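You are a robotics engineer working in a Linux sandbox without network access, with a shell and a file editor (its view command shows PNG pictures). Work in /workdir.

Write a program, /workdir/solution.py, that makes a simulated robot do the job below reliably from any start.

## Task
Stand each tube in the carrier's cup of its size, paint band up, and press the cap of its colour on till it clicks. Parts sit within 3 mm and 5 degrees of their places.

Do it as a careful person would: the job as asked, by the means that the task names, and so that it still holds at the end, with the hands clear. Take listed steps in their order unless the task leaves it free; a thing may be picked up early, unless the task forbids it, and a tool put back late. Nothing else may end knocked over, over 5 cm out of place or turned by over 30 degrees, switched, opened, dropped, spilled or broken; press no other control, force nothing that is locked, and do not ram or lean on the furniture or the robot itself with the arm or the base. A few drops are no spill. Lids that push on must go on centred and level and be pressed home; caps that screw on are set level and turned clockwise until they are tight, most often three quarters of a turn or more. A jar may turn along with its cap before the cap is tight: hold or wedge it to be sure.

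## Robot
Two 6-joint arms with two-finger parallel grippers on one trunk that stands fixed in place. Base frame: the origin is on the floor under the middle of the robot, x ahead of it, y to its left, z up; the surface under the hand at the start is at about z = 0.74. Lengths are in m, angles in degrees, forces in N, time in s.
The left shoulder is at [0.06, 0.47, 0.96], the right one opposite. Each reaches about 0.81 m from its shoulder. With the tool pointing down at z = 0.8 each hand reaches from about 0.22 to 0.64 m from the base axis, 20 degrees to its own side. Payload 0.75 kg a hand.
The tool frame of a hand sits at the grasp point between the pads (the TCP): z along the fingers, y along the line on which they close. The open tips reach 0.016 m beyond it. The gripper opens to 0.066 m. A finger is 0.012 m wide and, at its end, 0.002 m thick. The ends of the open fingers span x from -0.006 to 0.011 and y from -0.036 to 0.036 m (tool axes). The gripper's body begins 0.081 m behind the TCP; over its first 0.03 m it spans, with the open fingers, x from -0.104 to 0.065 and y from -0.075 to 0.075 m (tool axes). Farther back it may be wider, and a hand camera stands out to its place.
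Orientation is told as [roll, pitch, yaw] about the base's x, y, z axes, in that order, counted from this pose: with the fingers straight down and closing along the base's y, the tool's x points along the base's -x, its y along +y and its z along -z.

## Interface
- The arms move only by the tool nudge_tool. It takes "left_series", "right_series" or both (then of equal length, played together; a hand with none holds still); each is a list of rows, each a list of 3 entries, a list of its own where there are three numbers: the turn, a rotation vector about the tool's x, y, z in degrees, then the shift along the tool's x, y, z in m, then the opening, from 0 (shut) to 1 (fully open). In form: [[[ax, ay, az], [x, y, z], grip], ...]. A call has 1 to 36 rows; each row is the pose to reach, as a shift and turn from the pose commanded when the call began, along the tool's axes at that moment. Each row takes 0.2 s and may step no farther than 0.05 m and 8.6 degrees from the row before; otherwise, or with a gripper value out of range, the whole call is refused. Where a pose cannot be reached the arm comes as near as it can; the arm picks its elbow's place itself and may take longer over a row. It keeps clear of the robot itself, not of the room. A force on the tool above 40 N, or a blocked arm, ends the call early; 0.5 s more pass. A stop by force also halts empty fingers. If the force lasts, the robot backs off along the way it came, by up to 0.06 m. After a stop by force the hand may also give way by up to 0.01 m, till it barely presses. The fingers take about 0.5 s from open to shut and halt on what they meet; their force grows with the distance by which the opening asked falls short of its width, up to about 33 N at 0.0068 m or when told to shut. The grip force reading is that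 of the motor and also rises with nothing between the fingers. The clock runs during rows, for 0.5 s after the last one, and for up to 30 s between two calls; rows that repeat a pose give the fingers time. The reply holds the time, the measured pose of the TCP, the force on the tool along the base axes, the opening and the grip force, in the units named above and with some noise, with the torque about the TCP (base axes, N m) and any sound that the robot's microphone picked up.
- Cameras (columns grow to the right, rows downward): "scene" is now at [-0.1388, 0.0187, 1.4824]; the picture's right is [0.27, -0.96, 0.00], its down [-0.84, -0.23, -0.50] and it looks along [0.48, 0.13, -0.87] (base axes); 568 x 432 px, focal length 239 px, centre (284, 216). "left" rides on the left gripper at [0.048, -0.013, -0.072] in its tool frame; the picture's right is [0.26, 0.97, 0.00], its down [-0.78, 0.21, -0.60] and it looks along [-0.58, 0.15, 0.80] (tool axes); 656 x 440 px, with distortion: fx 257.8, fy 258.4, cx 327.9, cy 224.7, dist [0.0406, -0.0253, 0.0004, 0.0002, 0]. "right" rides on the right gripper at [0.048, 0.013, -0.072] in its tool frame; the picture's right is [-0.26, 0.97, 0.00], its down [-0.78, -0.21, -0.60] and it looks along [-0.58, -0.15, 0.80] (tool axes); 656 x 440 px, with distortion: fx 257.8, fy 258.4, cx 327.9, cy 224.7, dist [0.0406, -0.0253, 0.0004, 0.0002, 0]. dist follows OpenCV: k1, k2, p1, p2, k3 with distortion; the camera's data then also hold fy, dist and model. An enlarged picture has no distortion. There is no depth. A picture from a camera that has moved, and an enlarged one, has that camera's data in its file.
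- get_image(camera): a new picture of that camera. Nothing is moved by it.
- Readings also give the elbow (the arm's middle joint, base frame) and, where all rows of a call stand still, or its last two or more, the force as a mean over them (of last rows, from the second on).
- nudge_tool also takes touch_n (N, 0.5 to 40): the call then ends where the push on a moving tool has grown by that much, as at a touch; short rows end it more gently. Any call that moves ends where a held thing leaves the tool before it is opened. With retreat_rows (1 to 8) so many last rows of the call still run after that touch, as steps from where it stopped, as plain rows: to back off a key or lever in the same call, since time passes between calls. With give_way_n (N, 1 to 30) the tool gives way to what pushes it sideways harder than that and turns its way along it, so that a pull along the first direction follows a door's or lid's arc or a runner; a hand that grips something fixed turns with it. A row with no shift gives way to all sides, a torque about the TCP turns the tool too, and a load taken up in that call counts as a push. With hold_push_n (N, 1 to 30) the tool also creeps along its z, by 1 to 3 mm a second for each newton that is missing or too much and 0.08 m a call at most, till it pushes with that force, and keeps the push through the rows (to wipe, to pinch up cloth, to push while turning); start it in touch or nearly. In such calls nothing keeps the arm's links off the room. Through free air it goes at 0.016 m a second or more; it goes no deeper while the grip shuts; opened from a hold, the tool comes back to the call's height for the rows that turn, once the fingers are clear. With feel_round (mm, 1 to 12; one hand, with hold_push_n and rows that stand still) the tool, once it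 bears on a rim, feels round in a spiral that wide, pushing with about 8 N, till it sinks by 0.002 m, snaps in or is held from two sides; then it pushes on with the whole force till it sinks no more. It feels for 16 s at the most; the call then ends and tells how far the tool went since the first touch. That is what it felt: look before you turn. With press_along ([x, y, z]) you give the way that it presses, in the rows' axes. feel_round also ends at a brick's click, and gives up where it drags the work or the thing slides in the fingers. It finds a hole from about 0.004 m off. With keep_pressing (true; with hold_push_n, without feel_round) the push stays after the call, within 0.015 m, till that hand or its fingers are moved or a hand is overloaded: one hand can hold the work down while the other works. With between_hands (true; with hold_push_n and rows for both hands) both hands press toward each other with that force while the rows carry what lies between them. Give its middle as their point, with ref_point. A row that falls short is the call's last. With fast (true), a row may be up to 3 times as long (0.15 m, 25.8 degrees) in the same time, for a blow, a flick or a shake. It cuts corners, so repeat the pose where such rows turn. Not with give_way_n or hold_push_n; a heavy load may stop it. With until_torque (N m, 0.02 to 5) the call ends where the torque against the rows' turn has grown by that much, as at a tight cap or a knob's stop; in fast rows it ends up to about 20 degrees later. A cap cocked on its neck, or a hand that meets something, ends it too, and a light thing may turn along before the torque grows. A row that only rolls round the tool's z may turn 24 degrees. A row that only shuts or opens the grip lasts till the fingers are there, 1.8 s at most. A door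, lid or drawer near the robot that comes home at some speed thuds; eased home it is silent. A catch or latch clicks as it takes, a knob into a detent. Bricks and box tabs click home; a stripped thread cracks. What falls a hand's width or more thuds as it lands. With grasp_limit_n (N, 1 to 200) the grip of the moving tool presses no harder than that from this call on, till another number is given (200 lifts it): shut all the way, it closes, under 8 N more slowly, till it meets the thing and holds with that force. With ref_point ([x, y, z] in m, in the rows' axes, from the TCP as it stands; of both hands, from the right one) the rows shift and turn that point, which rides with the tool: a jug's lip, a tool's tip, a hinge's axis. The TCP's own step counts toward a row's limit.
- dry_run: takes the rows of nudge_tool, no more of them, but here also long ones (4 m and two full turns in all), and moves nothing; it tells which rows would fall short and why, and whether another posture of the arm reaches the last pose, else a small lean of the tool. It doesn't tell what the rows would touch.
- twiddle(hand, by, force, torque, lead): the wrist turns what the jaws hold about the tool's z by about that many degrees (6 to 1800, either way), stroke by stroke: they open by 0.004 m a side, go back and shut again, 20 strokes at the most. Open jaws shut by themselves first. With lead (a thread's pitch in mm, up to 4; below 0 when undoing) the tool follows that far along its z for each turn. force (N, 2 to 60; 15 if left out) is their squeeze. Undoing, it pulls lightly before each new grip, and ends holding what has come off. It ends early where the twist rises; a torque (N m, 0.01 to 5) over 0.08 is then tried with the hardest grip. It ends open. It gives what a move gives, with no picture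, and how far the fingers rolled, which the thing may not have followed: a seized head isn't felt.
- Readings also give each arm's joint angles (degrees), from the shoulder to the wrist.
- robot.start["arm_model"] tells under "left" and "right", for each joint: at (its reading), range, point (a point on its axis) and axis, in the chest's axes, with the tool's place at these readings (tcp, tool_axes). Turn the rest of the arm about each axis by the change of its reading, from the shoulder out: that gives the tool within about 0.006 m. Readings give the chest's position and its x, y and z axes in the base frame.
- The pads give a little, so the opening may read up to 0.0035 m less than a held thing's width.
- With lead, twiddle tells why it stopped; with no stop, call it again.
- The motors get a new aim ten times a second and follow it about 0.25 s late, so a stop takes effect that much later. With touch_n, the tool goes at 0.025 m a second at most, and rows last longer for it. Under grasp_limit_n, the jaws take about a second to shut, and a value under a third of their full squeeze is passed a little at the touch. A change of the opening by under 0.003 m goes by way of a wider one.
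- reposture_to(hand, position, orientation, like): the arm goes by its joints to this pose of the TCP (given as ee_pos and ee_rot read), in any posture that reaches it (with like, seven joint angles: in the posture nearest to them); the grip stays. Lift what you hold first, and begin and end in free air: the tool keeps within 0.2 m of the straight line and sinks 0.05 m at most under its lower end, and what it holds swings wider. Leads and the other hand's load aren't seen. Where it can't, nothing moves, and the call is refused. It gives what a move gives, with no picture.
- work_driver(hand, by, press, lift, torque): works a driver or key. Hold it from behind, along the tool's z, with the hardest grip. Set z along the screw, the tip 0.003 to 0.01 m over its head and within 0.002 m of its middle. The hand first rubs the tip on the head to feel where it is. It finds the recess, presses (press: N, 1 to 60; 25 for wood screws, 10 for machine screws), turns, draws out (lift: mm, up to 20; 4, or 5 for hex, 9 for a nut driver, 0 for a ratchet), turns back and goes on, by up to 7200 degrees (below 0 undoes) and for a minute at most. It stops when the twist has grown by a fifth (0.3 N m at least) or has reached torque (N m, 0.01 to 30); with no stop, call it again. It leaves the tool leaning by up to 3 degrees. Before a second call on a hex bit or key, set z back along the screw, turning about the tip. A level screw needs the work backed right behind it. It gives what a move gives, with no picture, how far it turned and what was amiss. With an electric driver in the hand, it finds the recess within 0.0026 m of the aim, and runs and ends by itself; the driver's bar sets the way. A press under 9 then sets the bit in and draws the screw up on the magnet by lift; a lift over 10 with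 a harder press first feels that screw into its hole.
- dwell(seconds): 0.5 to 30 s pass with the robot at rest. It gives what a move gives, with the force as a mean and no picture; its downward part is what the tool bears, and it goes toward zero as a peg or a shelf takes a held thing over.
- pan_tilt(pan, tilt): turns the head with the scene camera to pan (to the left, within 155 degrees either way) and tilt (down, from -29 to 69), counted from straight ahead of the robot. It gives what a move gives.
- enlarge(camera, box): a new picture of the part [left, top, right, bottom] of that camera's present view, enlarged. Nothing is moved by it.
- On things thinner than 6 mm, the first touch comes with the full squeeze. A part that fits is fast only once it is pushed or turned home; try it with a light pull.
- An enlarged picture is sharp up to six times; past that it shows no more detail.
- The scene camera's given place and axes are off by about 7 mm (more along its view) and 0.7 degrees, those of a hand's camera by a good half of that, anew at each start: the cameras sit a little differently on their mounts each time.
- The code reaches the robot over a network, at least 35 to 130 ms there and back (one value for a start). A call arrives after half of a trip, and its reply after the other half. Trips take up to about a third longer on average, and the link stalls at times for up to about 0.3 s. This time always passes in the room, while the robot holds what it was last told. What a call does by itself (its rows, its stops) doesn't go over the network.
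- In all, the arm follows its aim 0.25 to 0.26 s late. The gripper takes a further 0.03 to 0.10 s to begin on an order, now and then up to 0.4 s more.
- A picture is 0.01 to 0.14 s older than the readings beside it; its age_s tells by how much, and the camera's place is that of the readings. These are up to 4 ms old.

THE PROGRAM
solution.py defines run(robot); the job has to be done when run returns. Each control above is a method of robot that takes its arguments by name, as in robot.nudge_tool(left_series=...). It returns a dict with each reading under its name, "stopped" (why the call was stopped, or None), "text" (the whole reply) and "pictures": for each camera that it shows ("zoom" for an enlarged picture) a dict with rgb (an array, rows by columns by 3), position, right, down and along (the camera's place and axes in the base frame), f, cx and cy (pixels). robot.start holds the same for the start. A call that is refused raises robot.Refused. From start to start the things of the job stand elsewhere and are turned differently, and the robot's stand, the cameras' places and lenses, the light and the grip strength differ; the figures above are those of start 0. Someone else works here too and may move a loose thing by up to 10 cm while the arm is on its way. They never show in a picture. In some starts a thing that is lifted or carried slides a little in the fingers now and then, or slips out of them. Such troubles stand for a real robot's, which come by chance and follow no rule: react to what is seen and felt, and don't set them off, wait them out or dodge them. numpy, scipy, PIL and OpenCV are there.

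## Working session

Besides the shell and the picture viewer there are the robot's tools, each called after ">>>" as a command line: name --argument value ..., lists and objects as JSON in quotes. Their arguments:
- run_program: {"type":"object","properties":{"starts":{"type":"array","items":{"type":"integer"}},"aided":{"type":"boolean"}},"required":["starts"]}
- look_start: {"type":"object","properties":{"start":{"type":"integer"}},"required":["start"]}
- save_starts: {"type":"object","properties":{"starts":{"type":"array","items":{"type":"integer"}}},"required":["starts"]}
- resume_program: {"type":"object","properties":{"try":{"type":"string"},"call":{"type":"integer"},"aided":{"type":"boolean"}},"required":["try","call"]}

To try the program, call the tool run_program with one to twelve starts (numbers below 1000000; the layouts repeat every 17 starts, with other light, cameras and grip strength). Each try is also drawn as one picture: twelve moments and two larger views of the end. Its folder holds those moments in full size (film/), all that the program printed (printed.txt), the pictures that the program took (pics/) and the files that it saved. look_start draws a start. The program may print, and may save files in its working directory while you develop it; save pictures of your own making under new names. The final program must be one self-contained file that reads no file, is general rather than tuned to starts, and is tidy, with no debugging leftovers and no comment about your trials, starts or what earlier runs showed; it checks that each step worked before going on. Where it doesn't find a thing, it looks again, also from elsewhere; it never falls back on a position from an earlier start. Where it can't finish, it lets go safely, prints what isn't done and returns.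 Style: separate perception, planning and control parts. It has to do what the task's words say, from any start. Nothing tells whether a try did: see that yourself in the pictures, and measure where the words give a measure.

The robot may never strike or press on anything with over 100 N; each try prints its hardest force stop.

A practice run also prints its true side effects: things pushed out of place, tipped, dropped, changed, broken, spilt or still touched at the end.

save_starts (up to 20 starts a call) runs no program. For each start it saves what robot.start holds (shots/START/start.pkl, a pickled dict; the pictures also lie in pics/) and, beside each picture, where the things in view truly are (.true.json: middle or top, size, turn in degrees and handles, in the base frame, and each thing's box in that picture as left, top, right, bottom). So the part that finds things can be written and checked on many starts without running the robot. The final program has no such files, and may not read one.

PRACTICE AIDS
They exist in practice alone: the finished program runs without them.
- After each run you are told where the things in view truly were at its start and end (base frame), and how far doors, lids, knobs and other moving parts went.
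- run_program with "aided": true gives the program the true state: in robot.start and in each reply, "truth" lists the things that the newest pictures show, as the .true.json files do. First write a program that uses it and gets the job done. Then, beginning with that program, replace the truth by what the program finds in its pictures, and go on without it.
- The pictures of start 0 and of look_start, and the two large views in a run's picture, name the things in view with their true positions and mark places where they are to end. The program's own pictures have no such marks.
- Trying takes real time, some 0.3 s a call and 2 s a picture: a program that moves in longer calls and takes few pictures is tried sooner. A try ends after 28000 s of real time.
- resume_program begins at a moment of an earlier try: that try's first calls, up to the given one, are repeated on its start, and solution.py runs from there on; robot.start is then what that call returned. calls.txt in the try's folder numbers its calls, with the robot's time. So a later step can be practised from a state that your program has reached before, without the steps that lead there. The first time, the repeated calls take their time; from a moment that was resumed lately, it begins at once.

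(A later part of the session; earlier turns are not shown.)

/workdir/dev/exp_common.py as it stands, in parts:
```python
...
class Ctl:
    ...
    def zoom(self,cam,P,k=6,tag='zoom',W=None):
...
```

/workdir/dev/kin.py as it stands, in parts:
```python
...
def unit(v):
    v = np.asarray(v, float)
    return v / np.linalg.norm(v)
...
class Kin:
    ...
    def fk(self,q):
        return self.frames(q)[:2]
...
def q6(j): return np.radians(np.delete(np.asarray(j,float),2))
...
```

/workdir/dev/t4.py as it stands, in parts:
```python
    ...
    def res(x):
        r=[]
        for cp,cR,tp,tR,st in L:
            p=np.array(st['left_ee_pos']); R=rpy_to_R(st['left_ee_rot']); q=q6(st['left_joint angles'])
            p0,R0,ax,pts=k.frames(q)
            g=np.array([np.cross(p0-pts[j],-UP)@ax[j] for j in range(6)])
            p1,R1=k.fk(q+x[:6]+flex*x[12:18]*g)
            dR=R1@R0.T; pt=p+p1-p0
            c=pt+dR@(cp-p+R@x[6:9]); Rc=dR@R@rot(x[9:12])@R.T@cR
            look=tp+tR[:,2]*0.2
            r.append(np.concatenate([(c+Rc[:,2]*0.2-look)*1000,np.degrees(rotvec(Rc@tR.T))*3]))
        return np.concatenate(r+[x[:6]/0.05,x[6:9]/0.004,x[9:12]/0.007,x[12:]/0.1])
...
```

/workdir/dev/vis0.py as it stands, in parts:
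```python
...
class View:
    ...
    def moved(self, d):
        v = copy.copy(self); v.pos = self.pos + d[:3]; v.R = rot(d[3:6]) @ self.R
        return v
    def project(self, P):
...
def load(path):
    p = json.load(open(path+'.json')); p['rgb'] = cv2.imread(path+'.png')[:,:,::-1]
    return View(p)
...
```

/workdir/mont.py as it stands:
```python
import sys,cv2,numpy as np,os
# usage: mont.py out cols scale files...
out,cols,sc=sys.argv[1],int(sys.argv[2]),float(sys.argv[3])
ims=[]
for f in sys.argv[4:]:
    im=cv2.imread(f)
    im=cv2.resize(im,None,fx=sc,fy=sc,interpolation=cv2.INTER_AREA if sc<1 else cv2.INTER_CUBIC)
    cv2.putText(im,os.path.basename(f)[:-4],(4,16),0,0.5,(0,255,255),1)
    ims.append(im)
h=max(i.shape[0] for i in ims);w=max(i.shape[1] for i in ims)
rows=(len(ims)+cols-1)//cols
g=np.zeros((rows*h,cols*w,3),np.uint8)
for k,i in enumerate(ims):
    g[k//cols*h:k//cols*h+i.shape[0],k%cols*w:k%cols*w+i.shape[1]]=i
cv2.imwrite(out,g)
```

```bash
cd /workdir; python3 - <<'E'
import pickle,numpy as np,sys
sys.path.insert(0,'dev')
from kin import *
np.set_printoptions(precision=2,suppress=True,linewidth=200)
o=pickle.load(open('runs/012_start0/steps.pkl','rb')); k=Kin('right')
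pq=None
for tag,qc,q,t,F in o:
    print('%-9s'%tag,'lag',np.degrees(qc-q),'dq',np.degrees(q-pq) if pq is not None else '','perr',(k.fk(q)[0]-k.fk(qc)[0])*1000); pq=q
L=pickle.load(open('runs/012_start0/log.pkl','rb'))
last=None
for e in L:
    for t in e['r'].get('truth',[]):
        if t['name']=='tube carrier' and t['centre']!=last: print(e['n'],e['name'],t['centre'],t['yaw'],e['state']['left_ee_pos'],e['state']['right_ee_pos']); last=t['centre']
E
P=runs/012_start0/pics; python3 mont.py v/m.png 3 1 $P/*zoom.png $(ls $P/*scene.png | tail -1)
```

```text
back      lag [-0.34 -0.62 -0.61 -0.01  0.08 -0.37] dq  perr [ -4.58   0.17 -11.48]
down      lag [ 0.28 -0.48 -0.21  0.34 -0.33  0.11] dq [ 0.23  1.74  3.02  0.02 -4.88  0.63] perr [ 2.29 -3.95 -7.83]
back      lag [-0.36 -2.34 -1.06 -0.03  0.05 -0.28] dq [-0.22 -0.01 -2.57  0.    4.91 -0.72] perr [ -6.3   -2.26 -34.66]
down      lag [ 0.29 -0.61  0.07  0.2  -0.52  0.32] dq [ 0.21  0.14  2.29  0.14 -4.73  0.52] perr [ 2.44 -3.39 -7.66]
back      lag [-0.32 -2.44 -0.93 -0.37 -0.14 -0.07] dq [-0.25 -0.05 -2.42  0.2   4.92 -0.73] perr [ -6.57  -2.21 -35.2 ]
down      lag [ 0.34 -0.58 -0.32  0.11 -0.13  0.33] dq [ 0.21  0.02  2.81 -0.1  -5.31  0.71] perr [ 2.38 -4.01 -9.32]
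dwell     lag [ 0.24 -0.65 -0.45  0.2   0.05  0.24] dq [ 0.09  0.07  0.14 -0.09 -0.18  0.09] perr [  1.55  -3.69 -10.65]
step0.001 lag [ 0.24 -0.6  -0.37  0.19  0.01  0.25] dq [ 0.    0.02 -0.   -0.   -0.11  0.  ] perr [ 1.65 -3.42 -9.62]
step0.001 lag [ 0.23 -0.55 -0.38  0.18 -0.02  0.25] dq [ 0.01  0.01  0.08  0.   -0.11  0.  ] perr [ 1.51 -3.41 -9.12]
step0.001 lag [ 0.22 -0.58 -0.29  0.18 -0.07  0.26] dq [ 0.01  0.1  -0.    0.   -0.1   0.  ] perr [ 1.52 -3.22 -9.02]
step0.001 lag [ 0.2  -0.61 -0.22  0.18 -0.05  0.25] dq [ 0.02  0.09  0.01 -0.01 -0.16  0.01] perr [ 1.45 -2.83 -8.79]
step0.001 lag [ 0.21 -0.57 -0.34  0.17  0.05  0.26] dq [-0.    0.03  0.2  -0.   -0.25  0.  ] perr [ 1.37 -3.   -8.98]
step0.001 lag [ 0.2  -0.52 -0.38  0.16  0.02  0.26] dq [ 0.    0.01  0.12  0.   -0.11  0.  ] perr [ 1.2  -3.16 -8.75]
step0.003 lag [ 0.19 -0.41 -0.45  0.14  0.05  0.28] dq [ 0.01  0.09  0.29  0.   -0.46  0.01] perr [ 0.98 -3.16 -7.92]
step0.003 lag [ 0.18 -0.41 -0.5   0.15  0.17  0.23] dq [ 0.01  0.2   0.26 -0.03 -0.54  0.07] perr [ 0.93 -3.03 -7.9 ]
step0.003 lag [ 0.17 -0.41 -0.51  0.19  0.15  0.23] dq [ 0.01  0.21  0.22 -0.06 -0.4   0.03] perr [ 0.8  -3.09 -7.97]
step0.003 lag [ 0.17 -0.54 -0.32  0.2  -0.09  0.19] dq [-0.01  0.35  0.02 -0.03 -0.17  0.06] perr [ 0.85 -3.21 -8.75]
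step0.003 lag [ 0.15 -0.56 -0.21  0.24 -0.08  0.18] dq [ 0.02  0.24  0.09 -0.06 -0.42  0.04] perr [ 0.92 -2.75 -8.2 ]
step0.008 lag [ 0.17 -0.44 -0.43  0.21  0.03  0.18] dq [-0.01  0.48  0.7  -0.04 -1.19  0.07] perr [ 0.7  -3.31 -8.13]
step0.008 lag [ 0.14 -0.39 -0.48  0.24  0.06  0.14] dq [ 0.03  0.58  0.48 -0.09 -1.09  0.11] perr [ 0.4  -3.3  -7.78]
step0.008 lag [ 0.15 -0.62 -0.11  0.17 -0.15  0.21] dq [-0.01  0.89  0.01 -0.   -0.83  0.01] perr [ 0.78 -2.77 -8.25]
j1        lag [ 0.23 -0.62 -0.39  0.29  0.05  0.05] dq [ 0.02 -0.    0.29 -0.12 -0.2   0.16] perr [ 1.31 -4.   -9.77]
j1        lag [ 0.28 -0.63 -0.4   0.49  0.05 -0.29] dq [ 0.05  0.01  0.01 -0.2  -0.    0.34] perr [ 2.04 -4.49 -9.94]
j1        lag [ 0.23 -0.66 -0.42  0.66  0.03 -0.57] dq [ 0.14  0.03  0.01 -0.17  0.02  0.28] perr [  1.77  -4.52 -10.44]
j1        lag [ 0.34 -0.67 -0.46  0.5   0.09 -0.57] dq [-0.01  0.01  0.04  0.16 -0.07  0.  ] perr [  2.58  -5.05 -10.75]
j1        lag [ 0.28 -0.66 -0.47  0.47 -0.01 -0.58] dq [ 0.16 -0.01  0.01  0.03  0.1   0.01] perr [  1.76  -4.93 -10.96]
j1        lag [ 0.26 -0.7  -0.44  0.41  0.01 -0.56] dq [ 0.11  0.03 -0.03  0.06 -0.02 -0.02] perr [  1.59  -4.68 -11.11]
j1        lag [ 0.1  -0.75 -0.43 -0.   -0.17 -0.15] dq [ 0.01  0.05 -0.01  0.41  0.18 -0.42] perr [ -0.89  -3.88 -12.05]
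j1        lag [-0.05 -0.75 -0.43 -0.33 -0.2   0.32] dq [ 0.    0.01 -0.    0.32  0.03 -0.47] perr [ -2.9   -2.81 -12.19]
j1        lag [-0.18 -0.78 -0.44 -0.61 -0.19  0.73] dq [-0.02  0.02  0.01  0.29 -0.01 -0.41] perr [ -4.61  -1.89 -12.54]
j1        lag [-0.35 -0.79 -0.43  0.17 -0.19  0.21] dq [ 0.02  0.02 -0.01 -0.78 -0.    0.52] perr [ -5.2   -1.5  -12.62]
j1        lag [-0.28 -0.79 -0.47 -0.2  -0.09  0.23] dq [-0.22 -0.    0.04  0.37 -0.1  -0.02] perr [ -5.    -1.52 -12.7 ]
j1        lag [-0.27 -0.77 -0.51 -0.52 -0.09  0.63] dq [-0.16 -0.02  0.04  0.32  0.   -0.4 ] perr [ -5.42  -1.45 -12.76]
j1        lag [-0.36 -0.8  -0.51  0.1  -0.15  0.04] dq [-0.05  0.02 -0.01 -0.63  0.06  0.59] perr [ -5.55  -1.53 -13.07]
j1        lag [-0.33 -0.83 -0.48 -0.21 -0.08  0.14] dq [-0.18  0.03 -0.02  0.31 -0.07 -0.1 ] perr [ -5.53  -1.25 -13.1 ]
j2        lag [-0.32 -0.74 -0.48 -0.21 -0.07  0.14] dq [-0.01  0.02 -0.   -0.   -0.01 -0.  ] perr [ -5.38  -1.13 -12.11]
j2        lag [-0.3  -0.62 -0.5  -0.23 -0.18  0.21] dq [-0.02 -0.02  0.02  0.03  0.11 -0.07] perr [ -5.32  -1.39 -11.09]
j2        lag [-0.29 -0.66 -0.5  -0.23 -0.26  0.21] dq [-0.01  0.14  0.01  0.    0.08 -0.  ] perr [ -5.37  -1.75 -11.75]
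j2        lag [-0.27 -0.63 -0.5  -0.24 -0.18  0.22] dq [-0.02  0.06  0.    0.01 -0.08 -0.01] perr [ -5.09  -1.6  -11.16]
j2        lag [-0.26 -0.9  -0.49 -0.21 -0.27  0.22] dq [-0.02  0.02 -0.01 -0.03  0.09  0.01] perr [ -5.23  -2.28 -14.42]
j2        lag [-0.28 -1.18 -0.42  0.18 -0.46 -0.07] dq [ 0.02  0.03 -0.07 -0.39  0.19  0.29] perr [ -5.21  -3.04 -17.55]
j2        lag [-0.25 -1.4  -0.46  0.18 -0.71 -0.06] dq [-0.03 -0.03  0.04 -0.    0.25 -0.01] perr [ -5.5   -4.32 -20.94]
j2        lag [-0.25 -1.64 -0.43  0.07 -0.18  0.04] dq [ 0.   -0.01 -0.03  0.11 -0.53 -0.1 ] perr [ -5.12  -3.09 -22.32]
j2        lag [-0.25 -1.88 -0.44 -0.   -0.42  0.12] dq [-0.   -0.    0.01  0.07  0.24 -0.08] perr [ -5.75  -3.98 -25.77]
j2        lag [-0.23 -2.12 -0.43  0.39 -0.39 -0.28] dq [-0.02 -0.01 -0.01 -0.39 -0.03  0.4 ] perr [ -5.06  -4.63 -28.35]
j2        lag [-0.23 -2.33 -0.44 -0.   -0.39 -0.05] dq [ 0.   -0.03  0.01  0.39 -0.   -0.23] perr [ -5.84  -4.59 -30.98]
j2        lag [-0.22 -2.54 -0.42 -0.33 -0.37  0.3 ] dq [-0.01 -0.04 -0.02  0.33 -0.02 -0.35] perr [ -6.23  -4.48 -33.21]
j2        lag [-0.21 -2.52 -0.41 -0.   -0.46  0.01] dq [-0.01 -0.27 -0.01 -0.33  0.09  0.29] perr [ -5.65  -4.84 -33.08]
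j2        lag [-0.22 -2.56 -0.43  0.3  -0.57 -0.27] dq [ 0.01 -0.2   0.02 -0.3   0.11  0.28] perr [ -5.48  -5.31 -33.99]
back      lag [-0.33 -0.66 -0.03 -0.1  -0.12 -0.26] dq [-17.06 -22.13  55.44  -1.61 -69.03  -1.82] perr [-2.54  1.5  -6.8 ]
down      lag [ 0.36 -0.33 -0.32  0.19 -0.78  0.26] dq [ 0.18  5.59  0.04  0.64 -5.01 -0.15] perr [-0.17 -4.2  -7.58]
back      lag [-0.44 -1.76 -0.09 -0.2   0.07 -0.09] dq [-0.06 -4.49  0.03 -0.53  4.82 -0.02] perr [ -4.03   1.31 -16.84]
down      lag [ 0.42 -0.24 -0.31  0.29 -0.88  0.26] dq [-0.    4.41 -0.04  0.43 -4.72  0.02] perr [ 0.14 -4.39 -7.04]
back      lag [-0.31 -1.82 -0.07  0.09  0.08 -0.19] dq [-0.13 -4.34  0.02 -0.73  4.71  0.08] perr [ -3.66   0.96 -17.28]
down      lag [ 0.48 -0.35 -0.36  0.31 -0.4   0.19] dq [ 0.07  4.45  0.04  0.71 -5.19 -0.  ] perr [ 0.44 -4.71 -6.77]
dwell     lag [ 0.25 -0.42 -0.32  0.01 -0.38  0.16] dq [ 0.23  0.07 -0.04  0.3  -0.02  0.02] perr [-0.4  -3.57 -7.1 ]
step0.001 lag [ 0.27 -0.43 -0.37 -0.01 -0.53  0.15] dq [-0.02  0.19  0.03  0.03 -0.01 -0.  ] perr [-0.58 -4.04 -8.02]
step0.001 lag [ 0.27 -0.27 -0.4  -0.   -0.62  0.14] dq [-0.    0.01  0.01 -0.   -0.07 -0.  ] perr [-0.59 -4.05 -6.96]
step0.001 lag [ 0.25 -0.37 -0.41  0.03 -0.56  0.12] dq [ 0.02  0.28 -0.01 -0.03 -0.21  0.01] perr [-0.9  -3.99 -7.77]
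step0.001 lag [ 0.25 -0.38 -0.41  0.04 -0.52  0.12] dq [ 0.    0.18 -0.02  0.   -0.19 -0.  ] perr [-0.93 -3.94 -7.72]
step0.001 lag [ 0.24 -0.41 -0.41  0.05 -0.48  0.11] dq [ 0.    0.2  -0.02  0.   -0.19 -0.  ] perr [-0.97 -3.9  -7.82]
step0.001 lag [ 0.2  -0.38 -0.4  -0.02 -0.52  0.11] dq [ 0.04  0.15 -0.03  0.08 -0.11 -0.01] perr [-1.06 -3.73 -7.64]
step0.003 lag [ 0.21 -0.37 -0.48 -0.   -0.48  0.07] dq [-0.    0.52  0.    0.01 -0.5   0.  ] perr [-1.36 -3.95 -7.79]
step0.003 lag [ 0.19 -0.38 -0.55 -0.   -0.56  0.04] dq [ 0.01  0.54 -0.01  0.02 -0.37 -0.  ] perr [-1.82 -4.25 -8.56]
step0.003 lag [ 0.19 -0.32 -0.62  0.01 -0.58  0.  ] dq [ 0.01  0.47 -0.01  0.01 -0.43  0.  ] perr [-2.16 -4.43 -8.47]
step0.003 lag [ 0.18 -0.36 -0.71 -0.08 -0.53 -0.04] dq [ 0.    0.57 -0.    0.11 -0.49  0.01] perr [-2.43 -4.94 -9.14]
step0.003 lag [ 0.18 -0.41 -0.78 -0.03 -0.5  -0.07] dq [ 0.01  0.58 -0.02 -0.03 -0.47 -0.  ] perr [-2.92 -5.15 -9.86]
step0.008 lag [ 0.17 -0.29 -0.85  0.01 -0.59 -0.15] dq [ 0.01  1.32 -0.21  0.01 -1.06  0.  ] perr [-3.29 -5.27 -9.38]
step0.008 lag [ 0.18 -0.31 -0.83  0.05 -0.56 -0.19] dq [-0.    1.46 -0.34 -0.   -1.15 -0.04] perr [-3.35 -5.18 -9.25]
step0.008 lag [ 0.18 -0.38 -0.83  0.01 -0.51 -0.16] dq [-0.    1.53 -0.37  0.09 -1.14 -0.1 ] perr [-3.41 -5.39 -9.7 ]
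j1        lag [ 0.26 -0.44 -0.78 -0.17 -0.42 -0.07] dq [ 0.02  0.05 -0.05  0.18 -0.09 -0.09] perr [-2.33 -6.12 -9.63]
j1        lag [ 0.23 -0.44 -0.76 -0.39 -0.43  0.02] dq [ 0.13 -0.   -0.02  0.22  0.01 -0.09] perr [-1.97 -6.31 -9.53]
j1        lag [ 0.22 -0.42 -0.77 -0.46 -0.43  0.04] dq [ 0.11 -0.02  0.01  0.07  0.   -0.02] perr [-1.92 -6.34 -9.38]
j1        lag [ 0.05 -0.43 -0.71 -0.77 -0.45  0.16] dq [ 0.26  0.02 -0.06  0.31  0.02 -0.12] perr [-2.16 -5.65 -9.3 ]
j1        lag [ 0.17 -0.44 -0.69  0.42 -0.45 -0.08] dq [-0.01  0.   -0.02 -1.18  0.    0.24] perr [-3.66 -4.05 -9.28]
j1        lag [ 0.26 -0.45 -0.65  0.31 -0.53 -0.08] dq [ 0.01  0.01 -0.04  0.1   0.08 -0.  ] perr [-2.74 -4.79 -9.4 ]
j1        lag [ 0.11 -0.44 -0.65  0.45 -0.52 -0.08] dq [ 0.   -0.01  0.   -0.14 -0.    0.  ] perr [-3.98 -3.5  -9.32]
j1        lag [-0.08 -0.48 -0.57 -0.18 -0.53 -0.07] dq [ 0.04  0.04 -0.09  0.63  0.01 -0.  ] perr [-3.69 -3.16 -9.27]
j1        lag [-0.2  -0.49 -0.55  0.03 -0.53 -0.09] dq [-0.03  0.01 -0.01 -0.21  0.    0.02] perr [-4.86 -1.9  -9.34]
j1        lag [-0.25 -0.49 -0.54  0.41 -0.54 -0.1 ] dq [-0.11  0.   -0.01 -0.38  0.    0.  ] perr [-5.85 -0.83 -9.33]
j1        lag [-0.26 -0.51 -0.54  0.39 -0.53 -0.08] dq [-0.14  0.02  0.    0.03 -0.   -0.01] perr [-5.91 -0.81 -9.48]
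j1        lag [-0.17 -0.5  -0.58  0.62 -0.52 -0.09] dq [-0.23 -0.01  0.04 -0.23 -0.01  0.01] perr [-5.95 -1.03 -9.52]
j1        lag [-0.18 -0.48 -0.55  0.42 -0.54 -0.08] dq [-0.14 -0.01 -0.03  0.2   0.02 -0.01] perr [-5.45 -1.21 -9.25]
j1        lag [-0.19 -0.5  -0.52  0.44 -0.55 -0.08] dq [-0.14  0.02 -0.03 -0.03  0.01  0.  ] perr [-5.45 -1.01 -9.28]
j2        lag [-0.18 -0.41 -0.49  0.34 -0.51 -0.09] dq [-0.01  0.01 -0.02  0.11 -0.03  0.01] perr [-4.92 -1.06 -8.24]
j2        lag [-0.17 -0.4  -0.46  0.2  -0.39 -0.08] dq [-0.    0.08 -0.03  0.14 -0.12 -0.02] perr [-4.4  -1.1  -7.49]
j2        lag [-0.18 -0.5  -0.47  0.23 -0.22 -0.08] dq [ 0.    0.2   0.01 -0.03 -0.17  0.01] perr [-4.61 -1.12 -7.92]
j2        lag [-0.16 -0.58 -0.46  0.24 -0.03 -0.08] dq [-0.02  0.19 -0.01 -0.   -0.19 -0.01] perr [-4.5  -1.17 -8.01]
j2        lag [-0.16 -0.82 -0.45  0.13 -0.2  -0.07] dq [-0.01 -0.01 -0.02  0.1   0.17 -0.  ] perr [ -4.7   -1.83 -10.72]
j2        lag [-0.16 -1.07 -0.44  0.14 -0.4  -0.08] dq [ 0.   -0.   -0.01 -0.    0.2   0.  ] perr [ -5.22  -2.3  -13.68]
j2        lag [-0.16 -1.33 -0.43 -0.32 -0.51 -0.08] dq [ 0.01  0.01 -0.    0.45  0.1   0.01] perr [ -4.84  -3.58 -16.4 ]
j2        lag [-0.13 -1.59 -0.37 -0.28 -0.39 -0.09] dq [-0.03  0.01 -0.07 -0.04 -0.12  0.01] perr [ -4.76  -3.74 -18.13]
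j2        lag [-0.14 -1.63 -0.41 -0.31 -0.62 -0.08] dq [ 0.01 -0.2   0.04  0.03  0.22 -0.01] perr [ -5.11  -4.11 -19.55]
j2        lag [-0.12 -1.7  -0.4  -0.31 -0.22 -0.08] dq [-0.02 -0.18 -0.01 -0.   -0.4  -0.  ] perr [ -4.74  -3.95 -18.85]
j2        lag [-0.12 -1.71 -0.4  -0.28 -0.35 -0.08] dq [ 0.   -0.25 -0.   -0.04  0.13  0.  ] perr [ -4.85  -3.9  -19.33]
j2        lag [-0.13 -1.69 -0.38 -0.28 -0.42 -0.08] dq [ 0.   -0.27 -0.02  0.    0.08  0.  ] perr [ -4.76  -3.79 -19.39]
j2        lag [-0.11 -1.67 -0.37 -0.31 -0.43 -0.08] dq [-0.02 -0.28 -0.02  0.03  0.   -0.01] perr [ -4.43  -3.79 -19.09]
j2        lag [-0.12 -1.64 -0.38 -0.27 -0.62 -0.08] dq [ 0.01 -0.27  0.01 -0.03  0.19  0.  ] perr [ -4.61  -3.74 -19.59]
1 pan_tilt [0.391, 0.06, 0.763] -93.0 [0.3634, 0.2068, 1.0282] [0.2795, -0.0718, 1.0808]
30 reposture_to [0.439, 0.011, 0.763] -91.0 [0.2965, 0.553, 1.0013] [0.3992, 0.0964, 0.8553]
```

View /workdir/v/m.png

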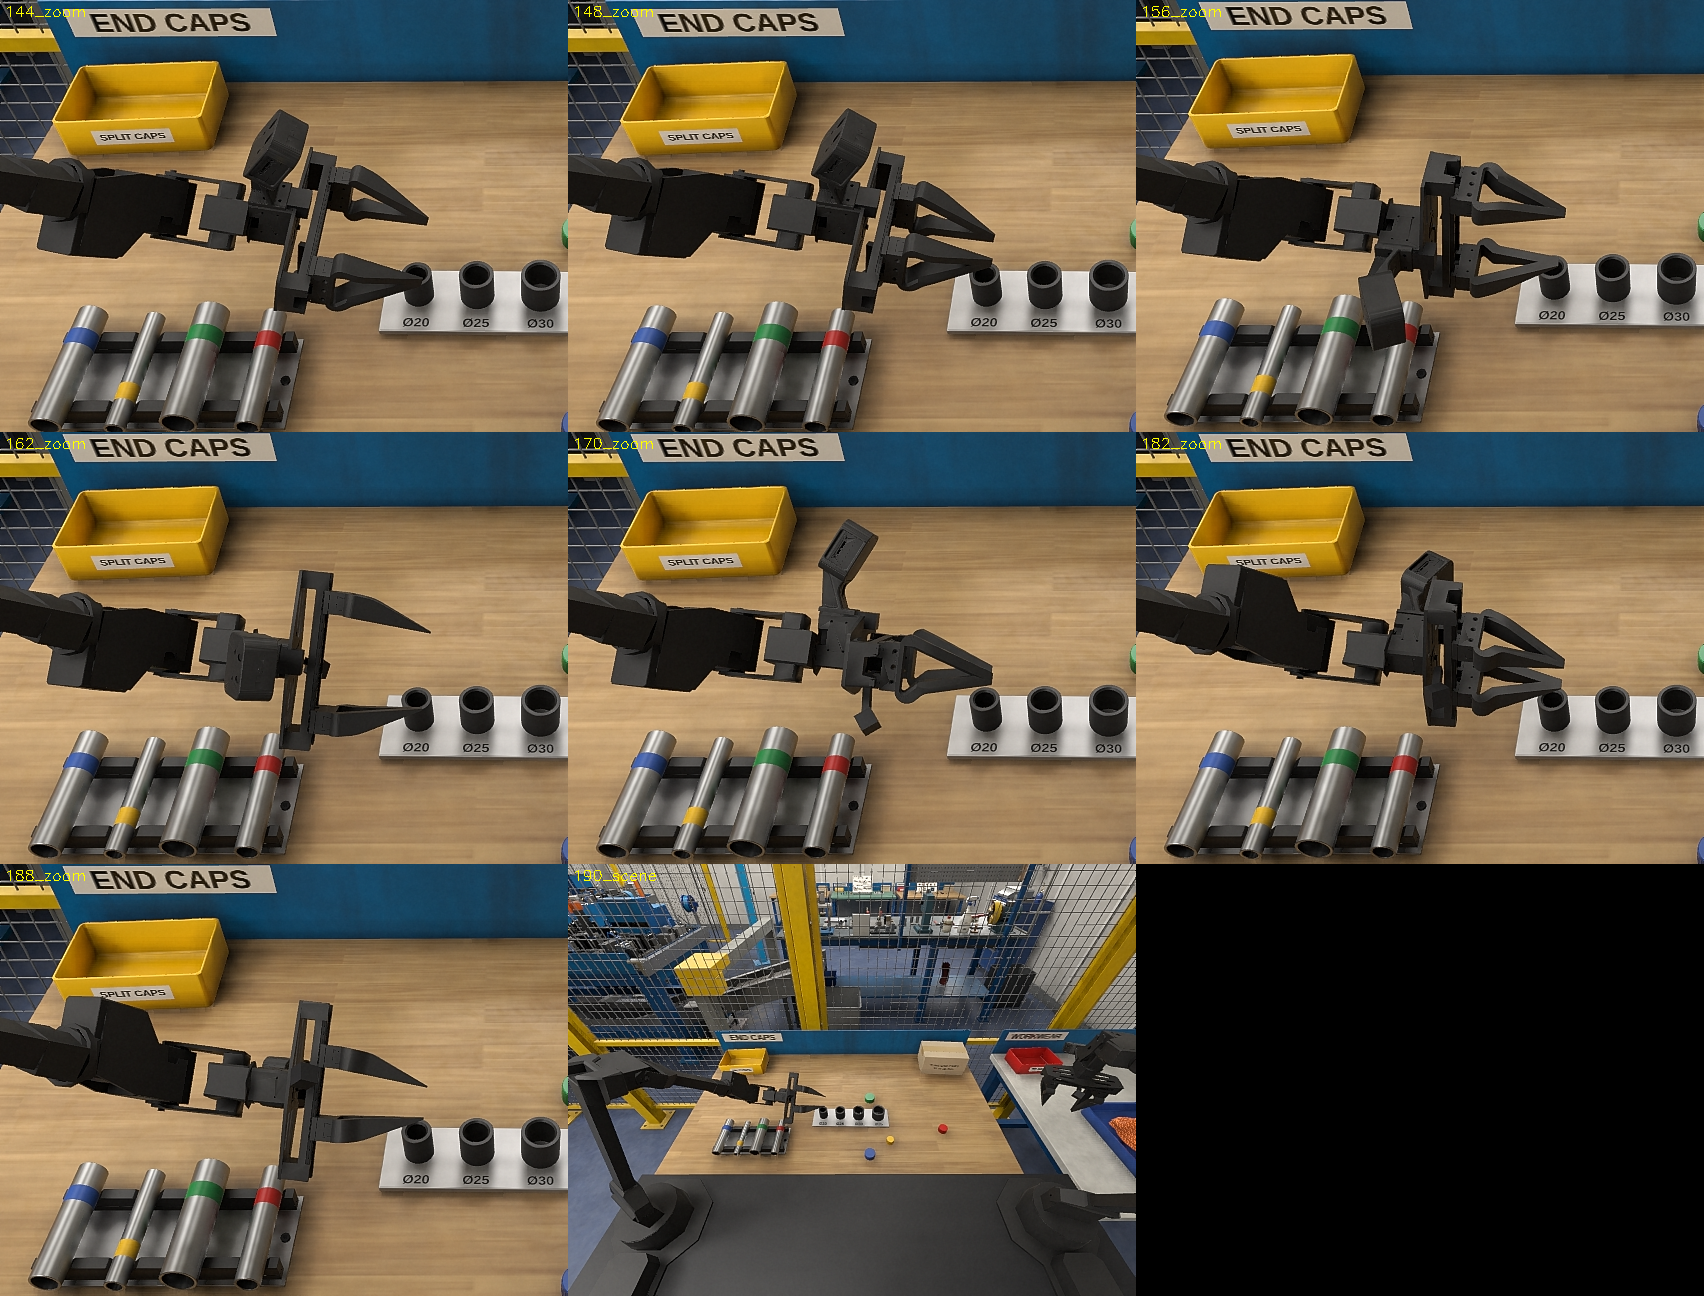

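```bash
cd /workdir/dev; cat > t5.py <<'E'
from vis0 import *
import pickle,glob
L=pickle.load(open('../runs/012_start0/log.pkl','rb'))
zs=[e for e in L if e['name']=='enlarge']; fs=sorted(glob.glob('../runs/012_start0/pics/*zoom.png')); own=sorted(glob.glob('../runs/012_start0/pics/*left.png'))[1:]
k=Kin('left'); off=np.radians([0,-0.3,0,0.85,-0.4,3.05])
ims=[]
for e,f in zip(zs,fs):
    v=load(f[:-4]); v=v.moved(np.array([-0.0015,0.003,-0.0044,0.006,-0.0062,-0.0045]))
    q=q6(e['state']['left_joint angles']); p,R=k.fk(q+off)
    sc=3
    im=cv2.resize((255*(v.rgb[:,:,::-1]/255)**0.6).astype(np.uint8),None,fx=sc,fy=sc,interpolation=cv2.INTER_CUBIC)
    look=R.T@unit(p-0.08*R[:,2]-v.pos); ax=0 if abs(look[1])>abs(look[0]) else 1
    pr=lambda a,z:tuple(int(x) for x in (v.project(p+R[:,ax]*a+R[:,2]*z)+0.5)*sc)
    for a in np.arange(-0.12,0.121,0.02): cv2.line(im,pr(a,-0.32),pr(a,0.02),(0,0,255) if abs(a)<1e-6 else (255,255,0),1); cv2.putText(im,'%s%d'%('xy'[ax],round(a*1000)),pr(a,0.02),0,0.5,(0,0,255),1)
    for z in np.arange(-0.32,0.021,0.02): cv2.line(im,pr(-0.12,z),pr(0.12,z),(0,0,255) if abs(z)<1e-6 else (255,255,0),1); cv2.putText(im,'%d'%round(z*1000),pr(0.12,z),0,0.5,(0,0,255),1)
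    print(f,look.round(2),e['state']['left_gripper_width'])
    ims.append(im[150:1100,:1500])
cv2.imwrite('../v/g1.png',np.vstack([ims[4],ims[3]]))
E
python3 t5.py
```

```text
../runs/012_start0/pics/144_zoom.png [ 0.77  0.64 -0.04] 0.0659
../runs/012_start0/pics/148_zoom.png [ 0.76  0.65 -0.05] 0.0261
../runs/012_start0/pics/156_zoom.png [ 0.64 -0.76 -0.11] 0.0659
../runs/012_start0/pics/162_zoom.png [ 0.99 -0.1  -0.1 ] 0.0659
../runs/012_start0/pics/170_zoom.png [ 0.08  0.99 -0.12] 0.0659
../runs/012_start0/pics/182_zoom.png [-0.66  0.74 -0.11] 0.0261
../runs/012_start0/pics/188_zoom.png [-0.99  0.04 -0.11] 0.0261
```

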